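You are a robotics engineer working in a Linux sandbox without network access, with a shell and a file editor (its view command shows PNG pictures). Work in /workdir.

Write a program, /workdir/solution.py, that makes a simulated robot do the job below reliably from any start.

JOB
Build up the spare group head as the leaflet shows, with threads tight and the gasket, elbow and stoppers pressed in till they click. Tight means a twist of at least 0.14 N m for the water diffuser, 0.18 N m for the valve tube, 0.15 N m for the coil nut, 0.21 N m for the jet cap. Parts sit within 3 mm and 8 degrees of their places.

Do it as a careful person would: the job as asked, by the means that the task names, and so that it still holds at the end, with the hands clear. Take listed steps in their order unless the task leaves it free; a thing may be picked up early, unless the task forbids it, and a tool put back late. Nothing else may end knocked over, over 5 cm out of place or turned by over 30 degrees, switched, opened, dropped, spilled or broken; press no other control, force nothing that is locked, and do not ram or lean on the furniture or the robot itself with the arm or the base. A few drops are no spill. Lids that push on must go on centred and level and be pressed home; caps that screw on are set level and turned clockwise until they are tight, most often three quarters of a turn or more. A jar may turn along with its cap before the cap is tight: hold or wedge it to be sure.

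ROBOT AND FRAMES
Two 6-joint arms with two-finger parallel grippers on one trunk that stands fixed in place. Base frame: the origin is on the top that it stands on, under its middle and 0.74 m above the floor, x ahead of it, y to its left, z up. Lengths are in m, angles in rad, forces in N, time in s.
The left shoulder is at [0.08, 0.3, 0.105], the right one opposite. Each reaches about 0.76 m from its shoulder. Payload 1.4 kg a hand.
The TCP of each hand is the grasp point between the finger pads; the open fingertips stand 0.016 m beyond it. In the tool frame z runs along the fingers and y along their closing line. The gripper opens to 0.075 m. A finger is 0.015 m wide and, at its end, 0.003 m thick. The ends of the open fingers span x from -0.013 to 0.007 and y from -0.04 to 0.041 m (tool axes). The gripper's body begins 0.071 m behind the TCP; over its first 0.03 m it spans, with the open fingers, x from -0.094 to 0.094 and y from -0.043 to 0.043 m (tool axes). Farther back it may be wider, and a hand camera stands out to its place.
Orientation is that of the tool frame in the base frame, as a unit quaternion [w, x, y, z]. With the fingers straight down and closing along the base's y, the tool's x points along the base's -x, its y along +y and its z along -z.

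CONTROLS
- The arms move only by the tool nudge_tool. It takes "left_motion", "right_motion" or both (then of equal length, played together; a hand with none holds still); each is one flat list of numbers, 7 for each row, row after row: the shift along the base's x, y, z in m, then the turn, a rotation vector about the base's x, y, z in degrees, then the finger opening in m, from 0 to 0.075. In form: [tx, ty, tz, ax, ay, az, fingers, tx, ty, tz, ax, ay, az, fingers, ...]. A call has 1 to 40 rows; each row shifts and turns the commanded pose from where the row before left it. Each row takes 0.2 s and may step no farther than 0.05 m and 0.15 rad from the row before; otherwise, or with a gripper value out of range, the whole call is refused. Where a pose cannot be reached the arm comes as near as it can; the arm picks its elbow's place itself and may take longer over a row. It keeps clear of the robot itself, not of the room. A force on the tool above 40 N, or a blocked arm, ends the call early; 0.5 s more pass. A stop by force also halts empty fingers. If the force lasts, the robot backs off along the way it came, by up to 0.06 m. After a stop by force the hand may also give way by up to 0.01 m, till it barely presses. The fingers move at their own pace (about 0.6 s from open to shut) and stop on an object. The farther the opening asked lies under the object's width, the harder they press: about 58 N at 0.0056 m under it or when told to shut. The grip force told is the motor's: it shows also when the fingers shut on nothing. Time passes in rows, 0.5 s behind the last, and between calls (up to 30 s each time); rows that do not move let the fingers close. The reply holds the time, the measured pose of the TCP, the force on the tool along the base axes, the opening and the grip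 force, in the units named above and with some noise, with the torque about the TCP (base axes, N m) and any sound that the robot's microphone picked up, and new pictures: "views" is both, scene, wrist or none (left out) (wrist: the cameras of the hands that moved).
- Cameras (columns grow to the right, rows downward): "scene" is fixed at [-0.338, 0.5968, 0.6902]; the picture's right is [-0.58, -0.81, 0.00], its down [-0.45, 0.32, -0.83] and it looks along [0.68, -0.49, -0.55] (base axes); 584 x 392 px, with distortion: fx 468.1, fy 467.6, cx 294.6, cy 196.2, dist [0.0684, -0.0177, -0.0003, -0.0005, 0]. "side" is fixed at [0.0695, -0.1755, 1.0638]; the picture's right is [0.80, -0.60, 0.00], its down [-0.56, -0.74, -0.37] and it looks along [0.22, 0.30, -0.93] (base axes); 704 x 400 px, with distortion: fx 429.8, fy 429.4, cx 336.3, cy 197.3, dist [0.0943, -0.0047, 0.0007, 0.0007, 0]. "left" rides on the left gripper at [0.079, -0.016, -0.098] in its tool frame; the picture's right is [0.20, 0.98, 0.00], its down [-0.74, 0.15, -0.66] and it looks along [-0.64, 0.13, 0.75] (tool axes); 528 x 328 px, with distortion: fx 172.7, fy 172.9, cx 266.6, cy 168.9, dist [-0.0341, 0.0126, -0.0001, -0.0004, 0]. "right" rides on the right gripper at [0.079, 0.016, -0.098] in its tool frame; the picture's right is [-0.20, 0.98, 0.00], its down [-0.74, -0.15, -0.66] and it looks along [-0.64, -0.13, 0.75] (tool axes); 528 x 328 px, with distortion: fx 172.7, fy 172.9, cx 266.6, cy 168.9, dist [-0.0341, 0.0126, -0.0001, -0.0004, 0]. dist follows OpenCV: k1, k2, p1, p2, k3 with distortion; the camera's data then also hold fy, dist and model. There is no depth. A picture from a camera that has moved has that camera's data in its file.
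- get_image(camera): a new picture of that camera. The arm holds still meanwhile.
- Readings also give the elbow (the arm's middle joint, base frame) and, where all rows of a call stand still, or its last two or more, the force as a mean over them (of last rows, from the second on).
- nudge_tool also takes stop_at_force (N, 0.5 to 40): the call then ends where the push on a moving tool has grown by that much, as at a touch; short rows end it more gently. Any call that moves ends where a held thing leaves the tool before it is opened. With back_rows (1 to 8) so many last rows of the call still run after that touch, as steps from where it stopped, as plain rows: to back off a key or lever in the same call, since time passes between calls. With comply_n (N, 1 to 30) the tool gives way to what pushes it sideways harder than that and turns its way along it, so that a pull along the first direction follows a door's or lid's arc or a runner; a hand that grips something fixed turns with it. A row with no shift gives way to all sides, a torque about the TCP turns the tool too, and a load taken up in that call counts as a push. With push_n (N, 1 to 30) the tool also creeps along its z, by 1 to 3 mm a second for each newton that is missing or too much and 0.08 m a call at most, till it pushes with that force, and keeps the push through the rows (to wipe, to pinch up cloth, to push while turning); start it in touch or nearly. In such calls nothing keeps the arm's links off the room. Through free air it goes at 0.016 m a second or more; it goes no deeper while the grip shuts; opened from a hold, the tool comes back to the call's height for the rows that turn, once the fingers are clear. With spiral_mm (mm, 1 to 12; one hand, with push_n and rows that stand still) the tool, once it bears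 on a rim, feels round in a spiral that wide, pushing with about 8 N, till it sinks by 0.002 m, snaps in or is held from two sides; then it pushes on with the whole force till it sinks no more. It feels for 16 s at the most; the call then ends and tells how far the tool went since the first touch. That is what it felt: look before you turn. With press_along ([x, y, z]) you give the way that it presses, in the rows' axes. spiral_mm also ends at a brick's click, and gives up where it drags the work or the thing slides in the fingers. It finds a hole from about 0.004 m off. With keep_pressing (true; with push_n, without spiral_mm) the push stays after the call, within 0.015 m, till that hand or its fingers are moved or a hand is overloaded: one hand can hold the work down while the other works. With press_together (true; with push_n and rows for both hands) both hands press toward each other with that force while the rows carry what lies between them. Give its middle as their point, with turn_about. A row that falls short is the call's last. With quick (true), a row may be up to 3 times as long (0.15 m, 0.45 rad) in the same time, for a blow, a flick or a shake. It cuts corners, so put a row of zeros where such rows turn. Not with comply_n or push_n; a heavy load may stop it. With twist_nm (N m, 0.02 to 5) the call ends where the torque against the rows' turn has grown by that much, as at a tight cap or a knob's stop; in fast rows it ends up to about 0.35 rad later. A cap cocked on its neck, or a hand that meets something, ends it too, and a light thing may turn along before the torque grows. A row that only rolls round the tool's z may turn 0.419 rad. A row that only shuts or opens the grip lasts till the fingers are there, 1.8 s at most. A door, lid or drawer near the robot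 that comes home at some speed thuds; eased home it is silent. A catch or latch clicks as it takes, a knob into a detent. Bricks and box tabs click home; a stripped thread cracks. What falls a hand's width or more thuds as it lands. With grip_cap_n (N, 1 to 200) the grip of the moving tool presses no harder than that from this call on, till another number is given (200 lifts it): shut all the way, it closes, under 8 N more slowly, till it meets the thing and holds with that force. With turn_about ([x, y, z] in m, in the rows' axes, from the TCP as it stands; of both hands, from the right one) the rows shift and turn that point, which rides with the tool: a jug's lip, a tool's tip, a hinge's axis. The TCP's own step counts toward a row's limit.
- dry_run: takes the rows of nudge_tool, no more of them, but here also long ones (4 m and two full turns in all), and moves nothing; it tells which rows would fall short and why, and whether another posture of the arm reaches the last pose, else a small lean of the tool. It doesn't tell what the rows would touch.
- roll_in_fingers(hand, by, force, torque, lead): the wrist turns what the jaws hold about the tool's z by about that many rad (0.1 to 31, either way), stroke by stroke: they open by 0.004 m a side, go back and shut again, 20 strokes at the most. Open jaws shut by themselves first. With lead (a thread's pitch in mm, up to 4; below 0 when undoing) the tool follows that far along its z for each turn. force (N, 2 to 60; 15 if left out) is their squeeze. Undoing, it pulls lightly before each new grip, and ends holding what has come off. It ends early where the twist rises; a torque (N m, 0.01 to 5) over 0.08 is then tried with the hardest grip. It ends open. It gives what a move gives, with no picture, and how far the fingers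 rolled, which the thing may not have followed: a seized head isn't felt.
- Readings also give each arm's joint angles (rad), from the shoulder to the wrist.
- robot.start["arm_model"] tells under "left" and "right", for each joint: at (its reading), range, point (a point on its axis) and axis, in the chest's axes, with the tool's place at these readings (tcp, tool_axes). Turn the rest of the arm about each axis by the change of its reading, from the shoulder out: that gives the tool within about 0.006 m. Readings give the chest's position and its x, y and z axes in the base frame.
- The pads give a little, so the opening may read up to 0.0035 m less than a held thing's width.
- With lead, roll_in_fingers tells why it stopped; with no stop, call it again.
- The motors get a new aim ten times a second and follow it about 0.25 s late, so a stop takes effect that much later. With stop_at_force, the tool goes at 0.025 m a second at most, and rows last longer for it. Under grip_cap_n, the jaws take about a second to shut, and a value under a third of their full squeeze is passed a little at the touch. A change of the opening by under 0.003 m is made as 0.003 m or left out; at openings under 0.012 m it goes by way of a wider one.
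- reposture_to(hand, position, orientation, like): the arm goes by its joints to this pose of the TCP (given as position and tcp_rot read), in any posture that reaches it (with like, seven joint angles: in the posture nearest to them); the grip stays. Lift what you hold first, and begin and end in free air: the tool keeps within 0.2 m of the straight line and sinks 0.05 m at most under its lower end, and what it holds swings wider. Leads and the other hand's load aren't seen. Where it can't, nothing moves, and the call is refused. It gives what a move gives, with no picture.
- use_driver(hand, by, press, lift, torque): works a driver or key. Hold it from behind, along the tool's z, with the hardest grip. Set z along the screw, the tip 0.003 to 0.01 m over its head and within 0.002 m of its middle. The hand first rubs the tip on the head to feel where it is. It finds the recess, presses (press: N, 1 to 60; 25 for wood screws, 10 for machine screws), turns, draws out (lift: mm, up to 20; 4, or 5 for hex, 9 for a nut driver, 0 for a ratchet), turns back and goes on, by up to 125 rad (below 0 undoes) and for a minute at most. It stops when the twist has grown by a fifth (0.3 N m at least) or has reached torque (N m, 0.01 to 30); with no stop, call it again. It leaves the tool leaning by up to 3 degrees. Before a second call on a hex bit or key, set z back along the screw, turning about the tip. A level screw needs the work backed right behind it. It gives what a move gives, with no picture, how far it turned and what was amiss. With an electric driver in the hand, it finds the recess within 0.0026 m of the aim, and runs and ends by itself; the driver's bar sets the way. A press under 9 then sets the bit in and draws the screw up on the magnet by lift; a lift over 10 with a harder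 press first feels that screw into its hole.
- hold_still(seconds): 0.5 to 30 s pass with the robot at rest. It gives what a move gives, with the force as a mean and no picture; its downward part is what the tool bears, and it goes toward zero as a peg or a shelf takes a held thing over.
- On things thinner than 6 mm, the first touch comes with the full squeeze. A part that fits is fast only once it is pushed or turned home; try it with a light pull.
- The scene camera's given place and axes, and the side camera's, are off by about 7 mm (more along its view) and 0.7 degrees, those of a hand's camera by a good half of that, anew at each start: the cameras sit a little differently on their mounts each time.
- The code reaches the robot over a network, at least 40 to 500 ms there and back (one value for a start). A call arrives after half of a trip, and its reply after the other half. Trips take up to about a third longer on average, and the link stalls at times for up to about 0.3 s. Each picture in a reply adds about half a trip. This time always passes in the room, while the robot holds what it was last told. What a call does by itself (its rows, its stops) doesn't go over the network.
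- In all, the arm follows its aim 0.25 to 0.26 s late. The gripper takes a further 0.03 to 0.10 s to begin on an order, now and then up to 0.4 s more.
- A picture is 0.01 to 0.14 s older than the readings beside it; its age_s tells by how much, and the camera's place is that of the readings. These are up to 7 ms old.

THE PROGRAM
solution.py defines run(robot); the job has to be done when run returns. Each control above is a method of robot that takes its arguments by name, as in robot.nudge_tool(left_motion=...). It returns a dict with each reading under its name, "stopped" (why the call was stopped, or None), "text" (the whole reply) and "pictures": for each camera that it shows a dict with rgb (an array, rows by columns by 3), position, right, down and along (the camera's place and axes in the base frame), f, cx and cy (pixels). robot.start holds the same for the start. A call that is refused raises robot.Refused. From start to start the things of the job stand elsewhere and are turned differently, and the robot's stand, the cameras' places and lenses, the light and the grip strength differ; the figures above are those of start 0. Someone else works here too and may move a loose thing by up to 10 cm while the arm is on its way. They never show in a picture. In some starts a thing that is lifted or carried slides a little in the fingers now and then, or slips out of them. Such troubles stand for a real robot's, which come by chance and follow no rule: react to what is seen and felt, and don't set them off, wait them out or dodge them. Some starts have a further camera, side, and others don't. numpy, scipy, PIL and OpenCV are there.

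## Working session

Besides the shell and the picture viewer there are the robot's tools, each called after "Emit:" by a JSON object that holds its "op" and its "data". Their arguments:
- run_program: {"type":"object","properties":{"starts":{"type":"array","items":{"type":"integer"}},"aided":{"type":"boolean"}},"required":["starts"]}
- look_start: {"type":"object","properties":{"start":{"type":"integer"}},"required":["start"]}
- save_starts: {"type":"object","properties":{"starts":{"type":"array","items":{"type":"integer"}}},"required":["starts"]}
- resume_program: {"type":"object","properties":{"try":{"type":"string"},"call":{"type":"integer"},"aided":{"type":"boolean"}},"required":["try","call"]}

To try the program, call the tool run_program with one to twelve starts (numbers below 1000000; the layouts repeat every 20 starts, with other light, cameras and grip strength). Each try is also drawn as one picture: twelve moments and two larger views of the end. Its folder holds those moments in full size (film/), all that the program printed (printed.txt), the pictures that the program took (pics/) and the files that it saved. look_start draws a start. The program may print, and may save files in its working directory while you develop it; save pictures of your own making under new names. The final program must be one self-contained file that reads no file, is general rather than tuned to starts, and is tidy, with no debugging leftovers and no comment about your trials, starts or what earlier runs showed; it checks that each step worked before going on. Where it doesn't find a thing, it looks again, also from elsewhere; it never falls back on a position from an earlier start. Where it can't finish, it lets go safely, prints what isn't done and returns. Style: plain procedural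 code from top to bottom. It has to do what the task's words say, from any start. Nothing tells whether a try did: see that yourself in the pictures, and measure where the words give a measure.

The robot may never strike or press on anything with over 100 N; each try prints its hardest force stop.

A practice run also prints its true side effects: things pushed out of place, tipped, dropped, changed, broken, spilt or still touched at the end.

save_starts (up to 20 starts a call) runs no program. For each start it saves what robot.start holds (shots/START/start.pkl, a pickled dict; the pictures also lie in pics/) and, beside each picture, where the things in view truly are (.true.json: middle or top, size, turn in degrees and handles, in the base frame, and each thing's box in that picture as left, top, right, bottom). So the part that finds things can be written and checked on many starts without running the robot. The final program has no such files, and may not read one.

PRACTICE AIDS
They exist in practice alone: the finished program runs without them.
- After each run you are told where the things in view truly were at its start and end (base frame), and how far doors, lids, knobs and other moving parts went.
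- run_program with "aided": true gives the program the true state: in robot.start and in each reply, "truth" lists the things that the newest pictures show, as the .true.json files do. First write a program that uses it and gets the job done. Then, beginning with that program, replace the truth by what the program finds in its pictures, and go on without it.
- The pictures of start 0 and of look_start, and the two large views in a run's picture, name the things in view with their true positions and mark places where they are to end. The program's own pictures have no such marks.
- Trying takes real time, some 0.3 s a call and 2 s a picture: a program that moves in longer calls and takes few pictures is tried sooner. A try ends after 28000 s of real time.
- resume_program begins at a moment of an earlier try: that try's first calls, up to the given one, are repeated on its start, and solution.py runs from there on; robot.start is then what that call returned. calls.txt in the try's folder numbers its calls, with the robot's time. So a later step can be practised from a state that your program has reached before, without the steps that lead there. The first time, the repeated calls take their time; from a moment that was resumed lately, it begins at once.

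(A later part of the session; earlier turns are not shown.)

```bash
cd /workdir; cat dev/src/c_arms.py
```

```text
# ---------------------------------------------------------------- arms
# job.state holds what is learnt from the pictures, with its covariance in job.doubt. For each arm: the
# errors of the six joint readings, of the base's place and of the tool's length, and a twist of the
# camera on its mount. For the head and each tray: x, y and yaw.

JOINTS = [0, 1, 3, 4, 5, 6]
STRAIGHTEST = np.radians(26)
MOST_SAG, MOST_STEERING = np.array([15, 15, 14, 0.05, 0.05, 0.05]), np.array([3.5, 3.5, 0, 0.05, 0.05, 0.05])
LEFT_CAMERA = frame(Rotation.from_rotvec([-34.36, -27.96, 74.70], degrees=True).as_matrix(), [79.9, -16.1, -102.4])


def new_hand(name, index):
    model, side = job.reply["arm_model"][name], 1 - 2 * index
    chest = np.array(job.reply["chest position"])
    axes = np.array(model["axis"])[JOINTS]
    tool_axes = Rotation.from_matrix(np.array(model["tool_axes"]).T).as_matrix()
    hand = SimpleNamespace(
        name=name, side=side, zero=np.array(model["at"])[JOINTS], limits=np.array(model["range"])[JOINTS],
        pivots=1000 * (np.array(model["point"])[JOINTS] + chest), axes=axes / norm(axes, axis=1)[:, None],
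        home=frame(tool_axes, 1000 * (model["tcp"] + chest)),
        camera=np.diag([1, side, 1, 1]) @ LEFT_CAMERA @ np.diag([side, 1, 1, 1]),
        errors=slice(16 * index, 16 * index + 10), mount=slice(16 * index + 10, 16 * index + 16), held=None,
        tint=None, sag=np.zeros(6))
    hand.limits[2, 0] = STRAIGHTEST
    hand.base = hand.pivots[0, :2]
    centre = hand.pivots[5] + hand.axes[5] * ((hand.pivots[4] - hand.pivots[5]) @ hand.axes[5])
    hand.wrist = moved(inv(hand.home), centre)
    hand.links = norm(np.diff([*hand.pivots[1:4], centre], axis=0), axis=1)
    hand.shape_at_zero = arm_shape(hand, hand.home[None])[0][0]
    hand.aim, hand.width = read_pose(hand), opening(hand)
    return hand


def read_pose(hand):
    turn = Rotation.from_quat(np.roll(job.reply[hand.name + "_tcp_rot"], -1))
    return frame(turn.as_matrix(), 1000 * np.array(job.reply[hand.name + "_position"]))


def read_angles(hand):
    return np.array(job.reply[hand.name + "_joint angles"])[JOINTS]


def opening(hand):
    return 1000 * job.reply[hand.name + "_width"]


def force(hand):
    return np.array(job.reply[hand.name + "_wrist_force"])


def chain(hand, angles):
    """The tool's pose at these joint angles, and each joint's twist."""
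    pose, pivots, axes = np.eye(4), [], []
    for pivot, axis, angle in zip(hand.pivots, hand.axes, angles - hand.zero):
        pivots.append(moved(pose, pivot))
        axes.append(pose[:3, :3] @ axis)
        turn = rotation(axis * angle)
        pose = pose @ frame(turn, pivot - turn @ pivot)
    return pose @ hand.home, np.c_[np.cross(pivots, axes), axes].T


def arm_shape(hand, poses):
    """For tool poses: the six joints' angles in the arm's own terms, and the places of the wrist's two motors."""
    tool_x, tool_z = poses[:, :3, 0], poses[:, :3, 2]
    centre = poses[:, :3, :3] @ hand.wrist + poses[:, :3, 3]
    swing = np.arctan2(centre[:, 1] - hand.base[1], centre[:, 0] - hand.base[0])
    out, up = np.c_[np.cos(swing), np.sin(swing), 0 * swing], np.array([0, 0, 1])
    pitch = np.arctan2((tool_z * out).sum(1), -tool_z[:, 2])
    bend = np.arcsin(np.clip((tool_z * np.cross(up, out)).sum(1), -1, 1))
    ahead = out * np.cos(pitch)[:, None] + up * np.sin(pitch)[:, None]
    roll = np.arctan2((np.cross(ahead, -tool_x) * tool_z).sum(1), -(ahead * tool_x).sum(1))
    elbow_end = centre + hand.links[2] * (up * np.cos(pitch)[:, None] - out * np.sin(pitch)[:, None])
    reach = ((elbow_end - [*hand.base, 0]) * out).sum(1) - norm(hand.pivots[1, :2] - hand.base)
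    rise = elbow_end[:, 2] - hand.pivots[1, 2]
    upper, fore, chord = hand.links[0], hand.links[1], np.hypot(reach, rise)
    lift = np.arctan2(rise, reach) + np.arccos(np.clip((upper ** 2 + chord ** 2 - fore ** 2) / (2 * upper * chord), -1, 1))
    fold = np.arccos(np.clip((chord ** 2 - upper ** 2 - fore ** 2) / (2 * upper * fore), -1, 1))
    angles = np.c_[swing * hand.axes[0, 2], -lift, fold, lift - fold - pitch, bend * hand.axes[4, 0],
                   -roll * hand.axes[5, 2]]
    return angles, np.stack([elbow_end, centre + 40 * ahead], 1)


def solve_arm(hand, goals):
    """The joint readings at which the tool truly has these poses."""
    errors = job.state[hand.errors]
    angles = arm_shape(hand, at(*-errors[6:9]) @ np.reshape(goals, (-1, 4, 4)) @ at(z=-errors[9]))[0]
    return angles - hand.shape_at_zero + hand.zero - errors[:6]


def reach_margin(hand, goals):
    """How many degrees the tightest joint stays from its limit."""
    angles = solve_arm(hand, goals)
    return np.degrees(np.minimum(angles - hand.limits[:, 0], hand.limits[:, 1] - angles).min(1))


def true_pose(hand, pose, angles):
    errors = job.state[hand.errors]
    bent = chain(hand, angles + errors[:6])[0] @ inv(chain(hand, angles)[0])
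    return at(*errors[6:9]) @ bent @ pose @ at(z=errors[9])


def where(hand):
    return true_pose(hand, read_pose(hand), read_angles(hand))


def as_read(hand, goal):
    """What the readings will say when the tool truly has this pose."""
    errors, angles = job.state[hand.errors], solve_arm(hand, goal)[0]
    bent = chain(hand, angles + errors[:6])[0] @ inv(chain(hand, angles)[0])
    return inv(bent) @ at(*-errors[6:9]) @ goal @ at(z=-errors[9])


# ---------------------------------------------------------------- motion

def command(control, **arguments):
    reply = getattr(job.robot, control)(**arguments)
    job.reply = {**job.reply, **reply}
    job.clicks += "snap" in reply["text"] or "click" in reply["text"]
    return reply


def steps(hand, start, goal, pace, roll=8):
    """Poses along a straight line; the wrist rolls the way that its joint allows."""
    radials = [bearing(pose[:2, 3] - hand.base) for pose in (start, goal)]
    first, last = (radial + wrap(yaw_of(pose) - radial) for radial, pose in zip(radials, (start, goal)))
    level = at(yaw=-first) @ start
    tilt = untwist(inv(level) @ at(yaw=-last) @ goal) * [0, 0, 0, 1, 1, 1]
    shift = goal[:3, 3] - start[:3, 3]
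    roll = min(roll, pace / 2)
    count = int(max(norm(shift) / pace, (abs(last - first) + np.degrees(norm(tilt))) / roll)) + 1
    return [frame((at(yaw=first + share * (last - first)) @ level @ twist(share * tilt))[:3, :3],
                  start[:3, 3] + share * shift) for share in np.arange(1, count + 1) / count]


def split(start, goal):
    """Poses from start to goal that are no farther apart than a row may step."""
    shift, turn = goal[:3, 3] - start[:3, 3], untwist(goal @ inv(start))[3:]
    rolls = norm(np.cross(turn, start[:3, 2])) < 0.015 and norm(shift) < 1.7
    count = int(max(norm(shift) / 49, norm(turn) / (0.41 if rolls else 0.148))) + 1
    return [frame(rotation(share * turn) @ start[:3, :3], start[:3, 3] + share * shift)
            for share in np.arange(1, count + 1) / count]


def play(hand, poses, width=None, rest=0, **options):
    """Leads the commanded pose through these poses, given as they will be read."""
    width = hand.width if width is None else float(np.clip(width, 0, 75))
    poses = [hand.aim, *poses]
    poses = [pose for start, goal in zip(poses, poses[1:]) for pose in split(start, goal)] + poses[-1:] * rest
    views = options.pop("views", "none")
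    for first in range(0, len(poses), 40):
        batch, rows = poses[first:first + 40], []
        for start, goal in zip([hand.aim, *batch], batch):
            rows += [*(goal[:3, 3] - start[:3, 3]) / 1000, *np.degrees(untwist(goal @ inv(start))[3:]), width / 1000]
        reply = command("nudge_tool", views=views if first + 40 >= len(poses) else "none",
                        **{hand.name + "_motion": [float(number) for number in rows]}, **options)
        hand.aim, hand.width = batch[-1], width
        if reply["stopped"] or "out of reach" in reply["text"]:
            hand.aim, hand.sag = read_pose(hand), np.zeros(6)
            if "left the tool" in reply["text"] or "twist_nm" not in options:
                raise Trouble(reply["stopped"] or "the %s arm fell short" % hand.name)
            break
    return reply


def offset(hand):
    """How far the tool stands off its command: a shift and a turn."""
    now = read_pose(hand)
    return np.r_[now[:3, 3] - hand.aim[:3, 3], untwist(now @ inv(hand.aim))[3:]]


def lag(hand):
    """How far the tool stands off its command because something holds it back."""
    return offset(hand) - hand.sag


def note_sag(hand):
    """Notes how far the soft joints let the tool hang off its command in free air."""
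    hand.sag = np.clip(offset(hand), -MOST_SAG, MOST_SAG)


def order(hand, goal, sag):
    """The command that brings the tool to this true pose."""
    goal = as_read(hand, goal)
    return frame(rotation(-sag[3:]) @ goal[:3, :3], goal[:3, 3] - sag[:3])


def move(hand, *goals, pace=30, roll=8, **options):
    """Goes through these true poses in straight lines."""
    poses = [hand.aim]
    for goal in goals:
        poses += steps(hand, poses[-1], order(hand, goal, hand.sag), pace, roll)
    return play(hand, poses[1:], **options)


def settle(hand, goal, within=0.5, tries=4):
    """Corrects the tool's pose in free air until it is this near to the goal."""
    for _ in range(tries):
        miss = untwist(inv(where(hand)) @ goal)
        if norm(miss[:3]) < within and np.degrees(norm(miss[3:])) < 2 * within:
            break
        note_sag(hand)
        move(hand, goal, pace=8)


def sink(hand, goal, by):
    """Lowers the command, and steers the tool back over the goal as far as that takes little force."""
    aim = order(hand, goal, hand.sag + np.clip(lag(hand), -MOST_STEERING, MOST_STEERING))
    aim[2, 3] = hand.aim[2, 3] - by
    play(hand, steps(hand, hand.aim, aim, 2.5))


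def height_over(hand, goal):
    return where(hand)[2, 3] - goal[2, 3]


def lower(hand, goal, stage=4, most_lag=6):
    """Goes down to the goal by stages, until the tool is there or is held up."""
    for _ in range(40):
        if height_over(hand, goal) < 0.7 or lag(hand)[2] > most_lag:
            break
        sink(hand, goal, np.clip(height_over(hand, goal), 2, stage))
        note("  low", job.robot.n, (where(hand)[:3, 3] - goal[:3, 3]).round(1), "lag %.1f" % lag(hand)[2], force(hand), true_local(job.current.name))  #dev


def ease_down(hand, goal):
    """Lowers the tool through free air, and counts what it then lags behind as the joints' friction."""
    lower(hand, goal, 4, 11)
    if height_over(hand, goal) < 0.7:
        hand.sag[2] += max(0, lag(hand)[2] - 2)


def wiggle(hand, radius):
    """Circles the command out to this radius and back, so that a part that bears lightly on a rim slides off it."""
    sizes = radius * np.minimum(1, 1.5 * np.sin(np.linspace(0, np.pi, 22)[1:]))
    play(hand, [at(*moved(at(yaw=45 * count), [size, 0, 0])) @ hand.aim for count, size in enumerate(sizes)])


def relax(hand):
    """Stops pushing on whatever the tool touches."""
    move(hand, where(hand), pace=6)


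def raised(pose, by):
    return at(z=by) @ pose


def in_reach(hand, pose):
    """The pose, with the fingers leaning away from the arm's base and turned as little as brings it within reach."""
    pivot = at(*pose[:3, 3], bearing(pose[:2, 3] - hand.base))
    poses = [pivot @ twist(np.radians([0, 0, 0, 0, -lean, turn])) @ inv(pivot) @ pose
             for lean, turn in grid(range(0, 21, 2), [0, 5, -5])]
    return poses[np.argmax(np.minimum(reach_margin(hand, poses), 2.5))]


def withdraw(hand, by, **options):
    return move(hand, in_reach(hand, raised(where(hand), by)), pace=10, **options)
```

```bash
cd /workdir; cat dev/src/e_room.py
```

```text
# ---------------------------------------------------------------- the room
# Obstacles are kept as a map of heights. job.ground holds the furniture; the head, the trays and the parts are
# drawn on it, and the map is widened by three margins: for the fingertips, the fingers and the rest of the hand.

CELL, CORNER, CELLS = 2, np.array([-200, -800]), (800, 420)
MARGINS = np.array([2, 5, 11])


def cells(points):
    return (np.asarray(points)[..., :2] - CORNER) / CELL


def rim_points(solid):
    corners = circle(solid.middle, solid.radius, 0, 5)[:, :2] if solid.corners is None else solid.corners
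    return out_of_solid(solid, np.array([[*corner, z] for corner in corners for z in (solid.low, solid.high)]))


def built():
    """The head's shape with the parts that are on it."""
    return HEAD + job.added


def loose(*without):
    """The shapes and poses of the parts that lie about."""
    return [(SHAPES[part.name], part.pose) for part in job.parts
            if part.pose is not None and not any(part is other for other in without)]


def rims():
    return [(RIM, body_pose(body)) for body in ("left tray", "right tray")]


def partner(hand):
    return job.hands[hand is job.hands[0]]


def map_room(hand, *without, least=0):
    """Draws the map afresh for this hand, without these parts."""
    heights = np.zeros(CELLS, "f4")
    for body in ("left tray", "right tray"):
        rim = np.round(cells(moved(body_pose(body), rim_points(TRAY[0])[::2]) * 0.98 + body_pose(body)[:3, 3] * 0.02))
        cv2.fillConvexPoly(heights, rim.astype("i4"), FLOOR)
        cv2.polylines(heights, [rim.astype("i4")], True, TRAY[0].high, 2)
    things = [(built(), body_pose("head")), (ROBOT, at()), (PARKED, at(*parking(partner(hand))[:2, 3]))]
    solids = [moved(pose, rim_points(solid)) for shape, pose in things + loose(*without) for solid in shape]
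    for points in sorted(solids, key=lambda points: points[:, 2].max()):
        cv2.fillConvexPoly(heights, cv2.convexHull(np.round(cells(points)).astype("i4")), points[:, 2].max())
    heights = np.maximum(np.maximum(heights, least), job.ground)
    job.heights = np.array([cv2.dilate(heights, round_kernel(2 * margin)) + margin - 2 for margin in MARGINS])


def round_kernel(size):
    return cv2.getStructuringElement(cv2.MORPH_ELLIPSE, (int(size) // CELL | 1,) * 2)


def hand_points(hand, width):
    """Points all over the hand, in the tool's frame, each with the number of its margin."""
    points = []
    for z in (15, 11, 8, 2, -4, -12, -20, -30, -40, -50, -62):
        front, back = np.interp(z, [-66, -36, 7, 15], [-92, -47, -7.5, -2]), np.interp(z, [10, 15], [7.5, 2])
        thick = np.interp(z, [-62, -16, 16], [27, 7.6, 3.3])
        points += [[x, side * (width / 2 + y), z, z < -4] for side in (1, -1)
                   for x in np.linspace(front, back, 3 - int(front) // 20)
                   for y in (0, np.interp(x, [front, max(front + 1, -8)], [3 + max(0, -z - 40), thick]))]
    body = grid(np.linspace(-94, 10, 6), np.linspace(-1, 1, 5) * max(43, width / 2 + 28), [-68, -104], [2])
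    camera = grid([60, 80, 100], np.array([-23, 0, 23]) - 16 * hand.side, [-88, -128], [2])
    return np.vstack([points, body, camera])


def clearance(hand, poses, width, least_margin=0, load=None):
    """How high the hand, the wrist and the load stay above the map in each of these poses."""
    points = hand_points(hand, width)
    if load is not None:
        points = np.vstack([points, np.c_[load, np.zeros(len(load))]])
    motors = (arm_shape(hand, poses)[1][:, :, None] + [52, 52, 38] * np.vstack([np.eye(3)[:2], -np.eye(3)]))
    places = np.hstack([points[:, :3] @ np.swapaxes(poses[:, :3, :3], 1, 2) + poses[:, None, :3, 3],
                        motors.reshape(len(poses), -1, 3)])
    margin = np.r_[np.maximum(points[:, 3], least_margin), [2] * 10].astype(int)
    index = np.clip(cells(places) + 0.5, 0, np.array(CELLS[::-1]) - 1).astype(int)
    return (places[..., 2] - job.heights[margin, index[..., 1], index[..., 0]]).min(1)


def load_points(hand):
    if hand.held is not None:
        return moved(hand.held.grip, np.vstack([rim_points(solid) for solid in SHAPES[hand.held.name]]))


def polar(hand, radius, swing, z, lean):
    return posture([*hand.base + radius * rotation([0, 0, np.radians(swing)])[:2, 0], z], swing, lean)


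def waypoints(hand, ends):
    """Poses to stop at on a way: above its ends, there also drawn in and turned straight, and all round the arm's base."""
    stops = [polar(hand, radius, hand.side * swing, z, lean) for swing in range(-80, 61, 20)
             for radius, z, lean in ((200, 130, 0), (280, 120, 10), (360, 110, 15), (440, 110, 20), (520, 110, 30),
                                     (240, 190, 20), (320, 180, 25), (400, 180, 25), (480, 170, 30))]
    for end, (inward, rise) in itertools.product(ends, [(0, 12), (0, 25), (0, 50), (0, 80), (0, 120),
                                                        (40, 10), (40, 40), (90, 25), (90, 70)]):
        radial = bearing(end[:2, 3] - hand.base)
        place = end[:3, 3] + moved(at(yaw=radial), [-inward, 0, rise])
        stops += [frame(end[:3, :3], place), posture(place, yaw_of(end)), posture(place, radial, 15)]
    return np.array(stops)


def route(hand, goal, width, margin):
    """The shortest way to the goal that keeps clear of everything, as a list of stops; None if there is none."""
    ends, load = np.array([where(hand), goal]), load_points(hand)
    tightest, room = min(0.5, reach_margin(hand, ends).min() - 2), clearance(hand, ends, width, margin, load)
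    stops = waypoints(hand, ends)
    stops = np.vstack([ends, stops[(reach_margin(hand, stops) > tightest + 1.5)
                                   & (clearance(hand, stops, width, margin, load) > 0)]])

    @functools.cache
    def passable(first, second):
        poses, least = np.array(steps(hand, stops[first], stops[second], 8)), 0
        for end in {first, second} & {0, 1}:
            least = np.minimum(least, (room[end] - 3) * (norm(poses[:, :2, 3] - ends[end, :2, 3], axis=1) < 6))
        return reach_margin(hand, poses).min() > tightest and (clearance(hand, poses, width, margin, load) >= least).all()

    places = np.c_[stops[:, :3, 3], 60 * stops[:, :2, 0]]
    apart = norm(places[:, None] - places, axis=2) + 30
    for _ in range(3000):
        following, way = dijkstra(apart, False, 1, return_predecessors=True)[1], [0]
        while following[way[-1]] >= 0:
            way.append(following[way[-1]])
        blocked = next((leg for leg in zip(way, way[1:]) if not passable(*leg)), None)
        if blocked is None:
            return list(stops[way[1:]]) or None
        apart[blocked] = apart[blocked[::-1]] = 0
    return None


def parking(hand):
    return polar(hand, 240, 45 * hand.side, 170, 10)


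def parked(hand):
    return norm(where(hand)[:3, 3] - parking(hand)[:3, 3]) < 30


def travel(hand, goal, width=None, alone=False, **options):
    """Takes the hand to the goal by a clear way, after parking the other one."""
    if not alone:
        park(partner(hand))
    widest = opening(hand) if width is None else max(width, opening(hand))
    for least, margin in ((32, 2), (0, 1)):
        map_room(hand, hand.held, least=least)
        stops = route(hand, goal, widest, margin)
        if stops:
            note_sag(hand)
            reply = move(hand, *[stop for stop in stops[:-1] for _ in range(2)], goal, width=width, **options)
            if (np.abs(offset(hand)) > MOST_SAG).any():
                hand.aim, hand.sag = read_pose(hand), np.zeros(6)
            return reply
    raise Trouble("no clear way for the %s arm" % hand.name)


def park(hand):
    if not parked(hand):
        travel(hand, parking(hand), alone=True)


def strain(hand, poses, width, rise):
    """How awkward each tool pose is, with the way down to it from this height; inf where it is impossible."""
    cost = np.zeros(len(poses))
    for height in np.linspace(0, rise, 2 + int(rise / 20)):
        lifted = at(z=height) @ poses
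        margin, room = reach_margin(hand, lifted), clearance(hand, lifted, width)
        spare = clearance(hand, at(z=8) @ lifted, width + 6, 1)
        cost = np.maximum(cost, np.where((margin > 1.5) & (room > 0), 0, np.inf)
                          + np.maximum(7 - margin, 0) + np.clip(5 - spare, 0, 20) / 3)
    cost += 4 * (clearance(hand, at(x=25) @ poses, width) < -150)
    angles = np.degrees(arm_shape(hand, poses)[0])
    lean = np.degrees(np.arccos(np.clip(-poses[:, 2, 2], -1, 1)))
    return cost + np.abs(angles[:, 4]) / 15 + (angles[:, 5] / 60) ** 2 + lean / 16 + (lean / 14) ** 2
```

```bash
cd /workdir; sed -n 1,280p dev/src/g_handling.py
```

```text
# ---------------------------------------------------------------- planning a carry

TOPPLE = 112


def lies(part):
    return abs(part.pose[2, 2]) < 0.7


def upturned(part):
    return part.pose[2, 2] <= -0.7


def is_thin(part):
    return height_of(part.name) < 4


def leans_for(part):
    """The angles between the fingers and the part's axis that are worth trying."""
    if upturned(part):
        return [side * lean for side in (1, -1) for lean in (140, 146, 152)]
    if lies(part):
        return [side * lean for side in (1, -1) for lean in (45, 50, 55, 60, 65, 70, 80, 90, 100)]
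    return [0, 5, 10, 15, 20, 25, 30, 35, 40, -10, -20]


def grips(part, lean, lift):
    """The tool's poses, in the part's frame, in which it may hold the part."""
    how, headings = part.how, np.arange(0, 360, 10)
    if lies(part):
        headings = bearing(part.pose[2, :2]) + np.array([0, 180])
    elif how.turn == 180:
        headings = np.add.outer([90, 270], span(30, 15)).ravel()
    elif how.turn:
        headings = np.arange(0, 360, how.turn) + 90
    return np.array([posture([0, 0, how.hold], heading, lean) @ at(0, aside, how.depth - TIP - lift)
                     for heading in headings for aside in {how.aside, -how.aside}])


def pick_strain(hand, part, poses):
    return strain(hand, poses, min(75, part.how.width + 9), 30)


def place_strain(hand, part, poses, rise):
    return strain(hand, at(z=4) @ poses, part.how.width + 5, rise)


def pick_costs(hand, part):
    """For each lean of the tool, the grips with which the hand can take the part, and their costs."""
    choices = []
    for lean in leans_for(part):
        for lift in (0, 1.5, 3, 4.5):
            holds = grips(part, lean, lift)
            cost = pick_strain(hand, part, part.pose @ holds) + 2 * lift
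            if part.how.keyed:
                cost += np.abs([wrap(yaw_of(hold) - 90, part.how.turn) for hold in holds]) / 4
            usable = np.flatnonzero(np.isfinite(cost)) if part.how.keyed else np.argsort(cost)[:1]
            choices += [(cost[index], holds[index]) for index in usable if np.isfinite(cost[index])]
            if np.isfinite(cost.min()):
                break
    return sorted(choices, key=lambda choice: choice[0])


def tipped_under(name, tilt, hold):
    """A part's pose on a level top, tipped by this angle and spun so that the grip is above it."""
    return resting(name, tilt) @ at(yaw=-bearing(hold[:2, 2]))


def plan_carry(part, targets, rise, onward=0):
    """The least awkward way to take the part to one of the targets, coming down on it from this height.
    An upturned part is tipped only so far that it falls on its side there."""
    best = SimpleNamespace(cost=np.inf)
    for hand in job.hands:
        map_room(hand, part)
        for pick, hold in pick_costs(hand, part):
            if pick < best.cost:
                ends = targets @ inv(on_its_side(part.name)) @ tipped_under(part.name, TOPPLE, hold) if upturned(part) else targets
                cost = pick + place_strain(hand, part, ends @ hold, rise) + onward
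                if cost.min() < best.cost:
                    best = SimpleNamespace(cost=cost.min(), hand=hand, hold=hold, target=ends[cost.argmin()])
    return best


def seats(part):
    """The poses in which the fingers may leave the part on the head."""
    how = part.how
    return np.array([body_pose("head") @ how.seat @ at(z=how.drop, yaw=yaw) for yaw in range(0, 1 if how.keyed else 360, 10)])


def approach_of(how):
    """From how high above the place where it is let go a part is brought down on the head."""
    return how.entry - how.seat[2, 3] - how.drop + 3


def resting_places(part, level):
    """Poses on the bare table, well clear of everything, for a part that rests at the origin in the level pose."""
    map_room(job.hands[0], part)
    places = grid(np.arange(150, 420, 25), np.arange(-300, 301, 25), [0])
    room = cv2.distanceTransform(((job.heights[0] == 0) & job.bare).astype("u1"), cv2.DIST_L2, 3) * CELL
    places = places[nearest(room, cells(places)) > girth_of(part.name) + 18]
    return np.array([at(*place, yaw) @ level for place in places for yaw in range(0, 360, 20)]).reshape(-1, 4, 4)


def plan_relay(part):
    """A carry to a place on the table from which the part can then be fitted."""
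    middle = middle_of(part)
    level = on_its_side(part.name) if upturned(part) else at(-middle[0], -middle[1], -support(middle)) @ part.pose
    later, poses = SimpleNamespace(how=part.how, pose=level), resting_places(part, level)
    onward = np.full(len(poses), np.inf)
    for hand, lean in itertools.product(job.hands if len(poses) else [], leans_for(later)):
        map_room(hand, part)
        for hold in grips(later, lean, 3 if is_thin(part) else 1.5)[:None if lies(later) or part.how.keyed else 1]:
            fitting = place_strain(hand, part, seats(part) @ hold, approach_of(part.how) + 8).min()
            if fitting < np.inf:
                onward = np.minimum(onward, fitting + pick_strain(hand, part, poses @ hold))
    plan = plan_carry(part, poses[onward < np.inf], 30, onward[onward < np.inf]) if np.isfinite(onward).any() else None
    if plan is None or plan.cost == np.inf:
        raise Trouble("neither arm can bring the %s to the head" % part.name)
    return plan


# ---------------------------------------------------------------- picking up and putting down

def refit(view, part, guess):
    """Fits a resting part in a close picture; it may have shifted and turned."""
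    view.blockers = loose(part) + rims()
    found = polish([view], part.name, guess, 4)
    if found.match < 0.35:
        farther = polish([view], part.name, guess, 10)
        found = farther if farther.match > found.match + 0.15 else found
    found.turn = np.degrees(untwist(found.pose @ inv(guess))[5])
    found.pose = at(*found.pose[:3, 3], found.turn) @ frame(guess[:3, :3], 0)
    return found


def sight_part(view, part):
    """Fits a resting part at the height at which the same picture shows the tray or the head."""
    body = max(BODIES, key=lambda body: in_sight(view, body))
    view.blockers = loose(part)
    shift = observe(view, body) if in_sight(view, body) > 0.1 else None
    place = part.pose[:3, 3]
    return refit(view, part, part.pose if shift is None else at(*moved(shift, place) - place) @ part.pose)


def vote_yaw(view, part, pose):
    """Adds this picture's say on how a keyed part is turned to that of the earlier ones. Returns the correction."""
    yaws, shifts = span(12, 1), [at(*shift) for shift in grid(span(1, 0.5), span(1, 0.5))]
    for index, yaw in enumerate(yaws):
        turned = pose @ at(yaw=yaw)
        total, count = scores([view], SHAPES[part.name], turned, turned @ shifts, 1)
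        part.votes[index] += (total - count / 10).max()
    best = yaws[part.votes.argmax()]
    part.votes = np.roll(part.votes, -best)
    return at(yaw=best)


def tips_over_foot(part, tool, width):
    """How far the fingertips are above the part's lowest point."""
    tips = [[x, side * width / 2, z] for x, z in ((0, TIP), (7, 10), (-7, 7.4)) for side in (1, -1)]
    return moved(tool, tips)[:, 2].min() - min(moved(part.pose, rim_points(solid))[:, 2].min() for solid in SHAPES[part.name])


def feel_top(hand, part, hold):
    """Stands the open fingertips on the top beside a low part, which tells its true height, and centres them on it."""
    for again in range(3):
        if again:
            settle(hand, raised(part.pose @ hold, 5), 0.7, 3)
        lower(hand, raised(part.pose @ hold, -12), 4, 7.5)
        view = look(hand)
        part.pose = raised(part.pose, tips_over_foot(part, view.tool, view.width))
        found = refit(view, part, part.pose)
        DEBUG(view, part, found, "feel")  #dev
        part.pose = found.pose if found.match > 0.2 else part.pose
        if norm((part.pose @ hold - view.tool)[:2, 3]) < 1.5 + again / 2:
            break


def holds_part(hand, part):
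    return part.how.width - 5 < opening(hand) < part.how.width * 1.16 + 2


def pick_up(hand, part, hold):
    """Takes the part. Returns False without touching it if it lies otherwise than the grip was planned for."""
    how = part.how
    travel(hand, raised(part.pose @ hold, 32), min(75, how.width + 12))
    note_sag(hand)
    view = look(hand, raised(part.pose @ hold, 32), pace=8)
    found = sight_part(view, part)
    DEBUG(view, part, found, "pick")  #dev
    trusted, part.seen_closely = part.seen_closely, False
    if found.match < 0.2 and not trusted:
        part.pose = None
        raise Trouble("the %s is not where it was" % part.name)
    shifted = norm(found.pose[:3, 3] - part.pose[:3, 3])
    part.pose = found.pose if found.match > 0.1 else part.pose
    if found.match > 0.2 and (abs(found.turn) > 15 or shifted > 9):
        return False
    if how.keyed:
        part.votes = np.zeros(25)
        part.pose = part.pose @ vote_yaw(view, part, part.pose)
    goal = raised(part.pose @ hold, -part.deeper)
    settle(hand, raised(goal, 12), 0.7, 3)
    on_peg = is_thin(part) and part.pose[2, 3] > support(middle_of(part)) + 6
    if tips_over_foot(part, goal, how.width) < 4 and not on_peg and (is_thin(part) or tilt_of(part.pose) > 45):
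        feel_top(hand, part, hold)
    else:
        move(hand, goal, pace=5)
        settle(hand, goal, 0.7, 3)
    view = look(hand, width=0, rest=8, grip_cap_n=how.squeeze)
    note("  gripped", job.robot.n, round(opening(hand), 1), job.reply[hand.name + "_grasp_force"], (where(hand)[:3, 3] - goal[:3, 3]).round(1))  #dev
    if not holds_part(hand, part):
        part.deeper = min(part.deeper + 1.5, 3) * on_peg
        part.pose = part.pose if part.deeper else None
        raise Trouble("the fingers missed the %s" % part.name)
    guess = view.tool @ at(0, (inv(hold) - inv(view.tool) @ part.pose)[1, 3], 0) @ inv(view.tool) @ part.pose
    if how.keyed:
        guess = guess @ vote_yaw(view, part, guess)
    held = carry_twist(inv(guess) @ frame(view.tool[:3, :3], guess[:3, 3]))
    found = fit([view], SHAPES[part.name], guess, held @ spread(0.8, 0.2, 0.3, 0.2, 0.5, (4 if how.turn == 60 else 0.5)) @ held.T)
    DEBUG(view, part, found, "low")  #dev
    hand.held, part.grip, part.pose, part.handled = part, inv(view.tool) @ found.pose, None, True
    part.askew = False
    view = new_view(hand, withdraw(hand, 32, rest=2, views="wrist"))
    if found.match < 0.2:
        part.grip = inv(view.tool) @ best_shift(view, part, view.tool @ part.grip, span(5, 0.5))
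    see_load(hand, view)
    return True


def best_shift(view, part, pose, aheads, slides=()):
    """The pose of a gripped part, shifted along the pads or down them if the picture clearly shows it there."""
    ahead = at(yaw=yaw_of(view.tool))[:3, 0]
    shifts = [way * ahead for way in np.r_[0, aheads]] + [[0, 0, -slide] for slide in slides]
    total, count = scores([view], SHAPES[part.name], pose, [at(*shift) @ pose for shift in shifts])
    merits = total / (count + 10)
    DEBUG(view, part, SimpleNamespace(pose=pose, match=merits[0], count=count[0]), "%s %s:%.2f" % ("held" if len(slides) else "shut", np.round([np.dot(shifts[merits.argmax()], ahead), shifts[merits.argmax()][2]], 1), merits.max()))  #dev
    return at(*shifts[merits.argmax()]) @ pose if merits.max() > max(0.25, merits[0] + 0.1) else pose


def see_load(hand, view):
    """Checks that the part is still in the fingers, and follows it if it sits otherwise in them than believed."""
    part = hand.held
    if not holds_part(hand, part):
        raise Trouble("the %s has slipped out" % part.name)
    pose = best_shift(view, part, view.tool @ part.grip, np.arange(-1.5, 3.6, 0.5), np.arange(2, 12, 0.5))
    part.grip = inv(view.tool) @ (pose @ vote_yaw(view, part, pose) if part.how.keyed else pose)


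def see_tilt(hand, view):
    """Checks that a ring has not tipped in the fingers."""
    part = hand.held
    middle, tilts = at(*moved(part.grip, [0, 0, part.how.hold])), span(63, 9)
    holds = [middle @ twist([0, 0, 0, 0, np.radians(tilt), 0]) @ inv(middle) @ part.grip for tilt in tilts]
    view.blockers = [([solid for solid in built() if solid.radius < 11], body_pose("head"))]
    merits = [fit([view], SHAPES[part.name], view.tool @ hold, spread(1, 1, 1, 1, 1, 0.01)).match for hold in holds]
    note("  tilts", np.round(merits, 2), true_local(part.name))  #dev
    if abs(tilts[np.argmax(merits)]) > 25 and max(merits) > merits[len(tilts) // 2] + 0.1:
        part.grip, part.askew = holds[np.argmax(merits)], True
        raise Trouble("the %s has tipped in the fingers" % part.name)


def release(hand):
    """Takes the strain off and opens the fingers."""
    part = hand.held
    relax(hand)
    part.pose, hand.held = where(hand) @ part.grip, None
    part.last = middle_of(part)
    play(hand, [], min(75, opening(hand) + 8), rest=3)
    note("  open", job.robot.n, true_local(part.name))  #dev


def put_down(hand, pose):
    part = hand.held
    see_load(hand, new_view(hand, travel(hand, raised(pose, 32) @ inv(part.grip), rest=2, views="wrist")))
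    settle(hand, raised(pose, 12) @ inv(part.grip), 1, 3)
    lower(hand, raised(pose, -5) @ inv(part.grip))
    release(hand)
    part.pose = at(*part.pose[:2, 3] - pose[:2, 3]) @ pose if tilt_of(pose) < 30 else None
```

```bash
cd /workdir; sed -n 281,540p dev/src/g_handling.py; cat dev/src/h_job.py
```

```text
    withdraw(hand, 35)


def set_aside(hand):
    """Puts the held part down on the table, upright if the arm can manage that."""
    part, hold = hand.held, inv(hand.held.grip)
    for tilt in (0, 90, TOPPLE, 180):
        poses = resting_places(part, tipped_under(part.name, tilt, hold))
        map_room(hand, part)
        cost = place_strain(hand, part, poses @ hold, 30) + norm(poses[:, :3, 3] - where(hand)[:3, 3], axis=1) / 50
        if np.isfinite(cost).any():
            return put_down(hand, poses[cost.argmin()])
    raise Trouble("there is no place to put the %s down" % part.name)


# ---------------------------------------------------------------- fitting

WIGGLES = [5.5, 7.5, 9, 10.5, 12, 13.5, 15]


def line_up(hand, seat):
    """Brings the held part over its seat, which is given in the head's frame. Returns the tool's goal on the seat."""
    part, rise = hand.held, approach_of(hand.held.how)
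    goal = body_pose("head") @ seat @ inv(part.grip)
    travel(hand, in_reach(hand, raised(goal, rise + 14)))
    for height in (rise + 14, rise + 1):
        note_sag(hand)
        view = look(hand, in_reach(hand, raised(goal, height)), pace=8)
        see_load(hand, view)
        view.blockers = [(SHAPES[part.name], view.tool @ part.grip)] + loose()
        goal = sight_head(view) @ seat @ inv(part.grip)
    settle(hand, raised(goal, rise), 0.5)
    note("  over", job.robot.n, true_local(part.name))  #dev
    return goal


def push(hand, goal, most, lowest=-7):
    """Bears down until something clicks, the force is this great or the tool this low. Tells whether it clicked."""
    clicks = job.clicks
    for _ in range(25):
        sink(hand, goal, 5)
        note("  push", job.robot.n, (where(hand)[:3, 3] - goal[:3, 3]).round(1), force(hand), true_local(job.current.name))  #dev
        if job.clicks > clicks or force(hand)[2] > most or height_over(hand, goal) < lowest:
            break
    return job.clicks > clicks


def work_down(hand, goal):
    """Lowers the held part lightly, circling ever wider wherever it is held up. Returns the goal beneath it."""
    part, spot, heights = hand.held, goal, [np.inf]
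    how, stage, most_lag = part.how, *((2.5, 4) if is_thin(part) else (4, 5))
    entry = approach_of(how) - 3
    ease_down(hand, raised(goal, entry + 3))
    while len(heights) <= len(WIGGLES):
        lower(hand, raised(spot, 0 if how.press else -3), stage, most_lag)
        height, beneath = height_over(hand, goal), at(*(where(hand) - goal)[:2, 3]) @ goal
        note("  held up", job.robot.n, (where(hand)[:3, 3] - goal[:3, 3]).round(1), "lag %.1f" % lag(hand)[2], true_local(part.name))  #dev
        if not holds_part(hand, part):
            raise Trouble("the %s has slipped out" % part.name)
        caught = how.snug and len(heights) > 1 and height < min(heights[1], entry + 0.5) - 1.2
        if caught or height < how.slack + part.deeper + how.jiggle * (len(heights) > 2):
            return beneath
        spot = beneath if len(heights) > 1 and height < min(heights[-1] - 1, entry + 1) else spot
        heights = [height] if height < heights[0] - 3 else heights + [height]
        wiggle(hand, WIGGLES[min(len(heights), len(WIGGLES)) - 1])
    raise Trouble("the %s does not go on" % part.name)


def insert(hand, seat):
    """Brings the held part on its seat, pushes it home if it is a tight fit, and lets it go."""
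    part, clicks = hand.held, job.clicks
    goal = work_down(hand, line_up(hand, seat))
    if part.how.snug:
        push(hand, goal, 24, 1)
    elif part.how.press == 0 and job.clicks == clicks and not push(hand, goal, 33) and height_over(hand, goal) > 2.5:
        raise Trouble("the %s does not go in" % part.name)
    if is_thin(part):
        see_tilt(hand, look(hand))
    part.placed, part.clicked, part.turned = True, job.clicks > clicks, 0
    release(hand)


def on_seat(views, part):
    """How well the pictures show the part on its seat, and at which height above it they show it best."""
    shape, seat = SHAPES[part.name], body_pose("head") @ part.how.seat
    seat = seat @ at(yaw=yaw_of(inv(seat) @ part.pose))
    rises, shifts, merits = np.arange(-2, part.how.entry - part.how.seat[2, 3] + 3), grid([-1, 0, 1], [-1, 0, 1]), []
    for view in views:
        view.blockers = [(built(), body_pose("head"))]
    for rise in rises:
        total, count = scores(views, shape, raised(seat, rise), [at(*shift, rise) @ seat for shift in shifts])
        merits.append((total / (count + 10) - 0.03 * norm(shifts, axis=1)).max())
    note("  hue", hue(views, part.name, seat[None]))  #dev
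    best, seated = np.argmax(merits), np.max(np.array(merits)[rises < part.how.drop + 4])
    [DEBUG(view, part, SimpleNamespace(pose=raised(seat, rises[best]), match=merits[best], count=0), "insp %d" % rises[best]) for view in views[-2:]]  #dev
    note("  inspect", np.round(merits[:14], 2), true_local(part.name))  #dev
    return SimpleNamespace(seated=seated, match=merits[best], pose=raised(seat, rises[best]))


def inspect(part, views):
    """Checks that a part that was let go sits on its seat, with more pictures if these leave a doubt."""
    place = moved(body_pose("head") @ part.how.seat, [0, 0, height_of(part.name) / 2])
    for view in views:
        view.blockers = [(SHAPES[part.name], body_pose("head") @ part.how.seat)] + loose(part)
        view.camera = inv(sight_head(view) @ inv(body_pose("head"))) @ view.camera
    found = on_seat(views, part)
    if found.seated > 0.2 and found.match < found.seated + 0.1:
        return
    more = look_around([place], (-60, 60))
    for view in more:
        view.camera = inv(sight_head(view) @ inv(body_pose("head"))) @ view.camera
    found = on_seat(views + more, part)
    elsewhere = candidates(views + more, part, place, 130) if found.match < 0.2 else []
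    note("  elsewhere", [(one.pose[:3, 3].round(), round(one.merit, 2)) for one in elsewhere[:2]])  #dev
    if elsewhere and elsewhere[0].merit > SURE:
        part.placed, part.pose, part.last = False, None, elsewhere[0].pose[:3, 3]
        raise Trouble("the %s has fallen off" % part.name)
    if found.match > max(0.25, found.seated + 0.1):
        part.placed, part.pose = False, found.pose
        raise Trouble("the %s sits too high" % part.name)


def sweep(hand, part, width):
    """How far the hand can turn a part on the head clockwise in one stroke, and the pose to begin in."""
    best, how = SimpleNamespace(worth=0, stroke=0), part.how
    map_room(hand, part)
    for lean in (0, 10, 20, 30):
        poses = np.array([at(*part.pose[:3, 3]) @ posture([0, 0, how.hold], -heading, lean) @ at(z=how.depth - TIP)
                          for heading in range(0, 360, 5)])
        roll = np.degrees(solve_arm(hand, poses)[:, 5])
        free = np.isfinite(strain(hand, at(z=3) @ poses, width, 0)) & (np.abs(roll) < 110)
        for first in np.flatnonzero(free):
            stroke = 5 * (np.roll(free, -first).argmin() - 1)
            if stroke - 2 * lean > best.worth:
                best = SimpleNamespace(worth=stroke - 2 * lean, stroke=stroke, start=poses[first])
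        if best.stroke >= 60:
            break
    return best


def room_to_turn(hand, part, width):
    plan = sweep(hand, part, width)
    if plan.stroke < 15:
        raise Trouble("there is no room to turn the %s" % part.name)
    return plan


def turning(hand, place, angles, lead=0):
    """The commands that turn the tool clockwise about an upright axis, sinking by the lead for each degree."""
    read_true = read_pose(hand) @ inv(where(hand))
    pivot = moved(read_true, place) - offset(hand)[:3]
    return [at(*pivot - [0, 0, lead * angle]) @ frame(rotation(-np.radians(angle) * read_true[:3, 2]), 0) @ at(*-pivot) @ hand.aim
            for angle in angles]


def tighten(hand, place, aim):
    """Turns on in small steps as long as the part resists, up to this torque. Returns the most that it withstood."""
    felt = [0]
    for count in range(14):
        felt.append(play(hand, turning(hand, place, [2]), rest=1)[hand.name + "_wrist_torque"][2])
        if sum(felt[-3:]) / 3 > aim or count > 4 and max(felt[-2:]) < 0.17:
            break
    note("  tighten", np.round(felt, 2), true_local(job.current.name), true_local("solenoid coil") + true_local("valve tube") if job.current.name == "coil nut" else "")  #dev
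    return np.convolve(felt, np.ones(3) / 3).max()


def stroke(hand, part, angle):
    """Grips the part and turns it by this angle, slowly near the thread's end. Tells whether it has come tight."""
    how, heading = part.how, yaw_of(where(hand))
    play(hand, [], 0, rest=5, grip_cap_n=200)
    if not holds_part(hand, part):
        part.misses += 1
        raise Trouble("the fingers missed the %s" % part.name)
    fast = np.clip(how.thread - 130 - part.turned, 0, angle) // 20 * 20
    poses = turning(hand, part.pose[:3, 3], [*np.arange(20, fast + 1, 20), *np.arange(fast + 4, angle + 1, 4)],
                    how.drop / how.thread)
    reply = play(hand, [raised(pose, -1.5 * (part.turned < 300)) for pose in poses], twist_nm=0.17)
    note("  stroke", job.robot.n, hand.name, round(part.turned), angle, (where(hand)[:3, 3] - part.pose[:3, 3]).round(1), round(opening(hand), 1), job.reply[hand.name + "_wrist_torque"], true_local(part.name), true_local("solenoid coil") if part.name == "coil nut" else "")  #dev
    tight = reply["stopped"] and tighten(hand, part.pose[:3, 3], how.torque + how.spare) > how.torque + min(how.spare, 0.13)
    part.turned += max(20, (heading - yaw_of(where(hand)) + 60) % 360 - 60)
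    if reply["stopped"]:
        relax(hand)
    play(hand, [], how.width + 12, rest=2)
    return tight


def hover(part, rise, width):
    """Brings the open hand that has most room to turn over a part on the head. Returns it, and the seat as it sees it."""
    seat = body_pose("head") @ part.how.seat
    part.pose = raised(seat, rise)
    hand = max(job.hands, key=lambda hand: sweep(hand, part, width).worth - norm(where(hand)[:3, 3] - seat[:3, 3]) / 10)
    above = max(25, part.how.entry - part.how.seat[2, 3] - rise + 8)
    goal = in_reach(hand, raised(room_to_turn(hand, part, width).start, above))
    view = new_view(hand, travel(hand, goal, width, rest=2, views="wrist"))
    view.blockers = [(SHAPES[part.name], part.pose)] + loose(part)
    seat = sight_head(view) @ part.how.seat
    part.pose = raised(seat, rise)
    settle(hand, in_reach(hand, raised(room_to_turn(hand, part, width).start, 12)), 1, 2)
    return hand, seat


def centre(part):
    """Shuts the fingers on a ring and its seat, which is just as wide, from two sides, so that it drops over the boss."""
    width = part.how.width + 16
    hand, seat = hover(part, 0, width)
    plan, pivot = room_to_turn(hand, part, width), at(*seat[:3, 3])
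    for angle in (0, 90) if plan.stroke >= 90 else (0, plan.stroke) * 2:
        goal = pivot @ at(yaw=-angle) @ inv(pivot) @ plan.start
        move(hand, raised(goal, 1), pace=30, roll=15)
        settle(hand, goal, 1, 3)
        play(hand, [], 0, rest=6, grip_cap_n=25)
        note("  centre", job.robot.n, angle, round(opening(hand), 1), true_local(part.name))  #dev
        play(hand, [], width, rest=3)
    note("  centred", true_local(part.name))  #dev
    return hand


def screw(part):
    """Turns a part that sits on its thread clockwise, stroke by stroke, until it is tight. Returns the hand."""
    how, width, lead = part.how, part.how.width + 12, part.how.drop / part.how.thread
    last, stalls = max(how.thread, part.turned) + 600, 0
    hand, seat = hover(part, max(0, how.drop - lead * part.turned), width)
    while part.turned < last:
        part.pose = raised(seat, max(0, how.drop - lead * part.turned))
        plan = room_to_turn(hand, part, width)
        move(hand, raised(plan.start, 1), pace=44, roll=22)
        settle(hand, plan.start, 1, 3)
        stalls = stalls + 1 if stroke(hand, part, plan.stroke) else 0
        if stalls > (0 if part.turned > how.thread - 100 else 2):
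            note("  tight after", round(part.turned))  #dev
            return hand
    raise Trouble("the %s did not come tight" % part.name)


def press(part):
    """Pushes a part that lies on its seat home with the fingertips, from up to three sides. Returns the hand."""
    how, choices, tried = part.how, [], []
    top = how.seat @ at(z=height_of(part.name))
    for hand, lean in itertools.product(job.hands, (0, 10, 20, 30)):
        map_room(hand, part)
        poses = np.array([top @ posture([0, 0, 0], heading, lean) @ at(z=-TIP) for heading in range(0, 360, 10)])
        cost = strain(hand, at(z=12) @ body_pose("head") @ poses, how.press, 20) + 2 * parked(hand) + lean / 3
        choices += [(one, hand, pose) for one, pose in zip(cost, poses) if one < np.inf]
    for _, hand, pose in sorted(choices, key=lambda choice: choice[0]):
        if all(abs(wrap(yaw_of(pose) - heading, 180)) > 50 for heading in tried):
            tried.append(yaw_of(pose))
            view = new_view(hand, travel(hand, raised(body_pose("head") @ pose, 30), max(how.press, 40), rest=2, views="wrist"))
            view.blockers = [(SHAPES[part.name], part.pose)] + loose(part)
            goal = sight_head(view) @ pose
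            play(hand, [], how.press, rest=3)
            settle(hand, raised(goal, 14))
            part.clicked = push(hand, goal, 22 if how.snug else 33)
            home = part.clicked or how.snug and height_over(hand, goal) < 2.5
            withdraw(hand, 15)
            if home:
                return hand
    raise Trouble("the %s did not go home" % part.name)


# ---------------------------------------------------------------- the job

def fetch(part):
    """Finds the part and takes it with a hand that can fit it, by way of the table if need be."""
    for _ in range(6):
        if part.pose is None:
            look_for(part)
        part.last = middle_of(part)
        plan = None if upturned(part) else plan_carry(part, seats(part), approach_of(part.how) + 8)
        direct = plan is not None and plan.cost < 45
        if not direct:
            plan = plan_relay(part)
        note(" plan", job.robot.n, plan.hand.name, "cost %.1f lean %.0f" % (plan.cost, 180 - tilt_of(plan.hold)), "direct" if direct else plan.target[:3, 3])  #dev
        if pick_up(plan.hand, part, plan.hold):
            if direct:
                return plan.hand, inv(body_pose("head")) @ plan.target
            put_down(plan.hand, plan.target)
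    raise Trouble("the %s could not be fetched" % part.name)


def add_to_head(part):
    """Makes a fitted part a piece of the head's shape."""
    how = part.how
    for solid in SHAPES[part.name]:
        points = moved(how.seat, rim_points(solid))
        low, high = points.min(0), points.max(0)
        if how.keyed:
            job.added.append(box(low[0], high[0], low[1], high[1], low[2], high[2], "", solid.hole))
        else:
            edges = solid.edges.replace("b", "") if solid.corners is None else ""
            job.added.append(disc(solid.radius, low[2], high[2], edges, solid.hole, *how.seat[:2, 3]))
    job.parts = [other for other in job.parts if other is not part]


def back_off(hand, part):
    """Stops pushing, opens the fingers unless they hold the part, and lifts the hand."""
    for _ in range(3):
        try:
            move(hand, where(hand), pace=6, rest=4)
            if hand.held is not None and opening(hand) < part.how.width - 5:
                part.last, hand.held = where(hand)[:3, 3], None
            if hand.held is None:
                play(hand, [], min(75, max(opening(hand), part.how.width) + 8), rest=3)
            return withdraw(hand, 25)
        except (Trouble, job.robot.Refused):
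            continue


def back_off_both(part):
    for hand in job.hands:
        if not parked(hand) or hand.held is not None:
            back_off(hand, part)


def recover(part):
    """Gets the hands clear after a step that went wrong, and notes whether the part has been lost."""
    back_off_both(part)
    if part.misses > 1:
        part.misses, part.placed, part.pose = 0, False, None
    if job.head_lost:
        job.head_lost = False
        find_again("head")


def fit_part(part):
    """One step of the leaflet. After a mishap it goes on from wherever the part then is."""
    how, hand, seat, refused = part.how, None, None, 0
    for attempt in range(8):
        try:
            if attempt:
                recover(part)
            if hand is not None and hand.held is not None and (seat is None or refused > 1 or part.askew):
                set_aside(hand)
            if part.placed and attempt and not part.clicked:
                inspect(part, [])
            if not part.placed:
                if hand is None or hand.held is None:
                    hand, seat, refused = None, None, 0
                    hand, seat = fetch(part)
                refused += 1
                insert(hand, seat)
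            if how.collar:
                hand = centre(part)
            if how.press is not None and not part.clicked:
                hand = press(part)
            if how.torque:
                screw(part)
            elif not part.clicked:
                inspect(part, [new_view(hand, withdraw(hand, 30, rest=2, views="wrist"))])
            return add_to_head(part)
        except (Trouble, job.robot.Refused) as trouble:
            note("TROUBLE", job.robot.n, trouble, true_local(part.name))  #dev
            hand = next((one for one in job.hands if one.held is not None), hand)
            reason = trouble
    back_off_both(part)
    raise Trouble(reason)


def start_job(robot):
    job.robot, job.reply, job.clicks, job.added, job.head_lost = robot, dict(robot.start), 0, [], False
    start_calibration()
    job.hands = [new_hand("left", 0), new_hand("right", 1)]
    job.parts = [SimpleNamespace(name=how.name, how=how, pose=None, last=MIDDLE, seen_closely=False, handled=False,
                                 deeper=0, askew=False, placed=False, turned=0, misses=0, clicked=False, votes=None)
                 for how in LEAFLET]


def finish():
    """Puts down what a hand still holds and takes both hands away from the work."""
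    for hand in job.hands:
        if hand.held is not None:
            set_aside(hand)
    for hand in job.hands:
        park(hand)


def run(robot):
    start_job(robot)
    try:
        survey()
        for part in list(job.parts):
            STEP(part)  #dev
            fit_part(part)
            DONE(part)  #dev
        print("The group head is built up.")
    except (Trouble, robot.Refused) as trouble:
        print("Stopped because %s. Not fitted: %s." % (trouble, ", ".join(part.name for part in job.parts)))
    try:
        finish()
    except (Trouble, robot.Refused) as trouble:
        print("The hands could not be put away: %s." % trouble)
```

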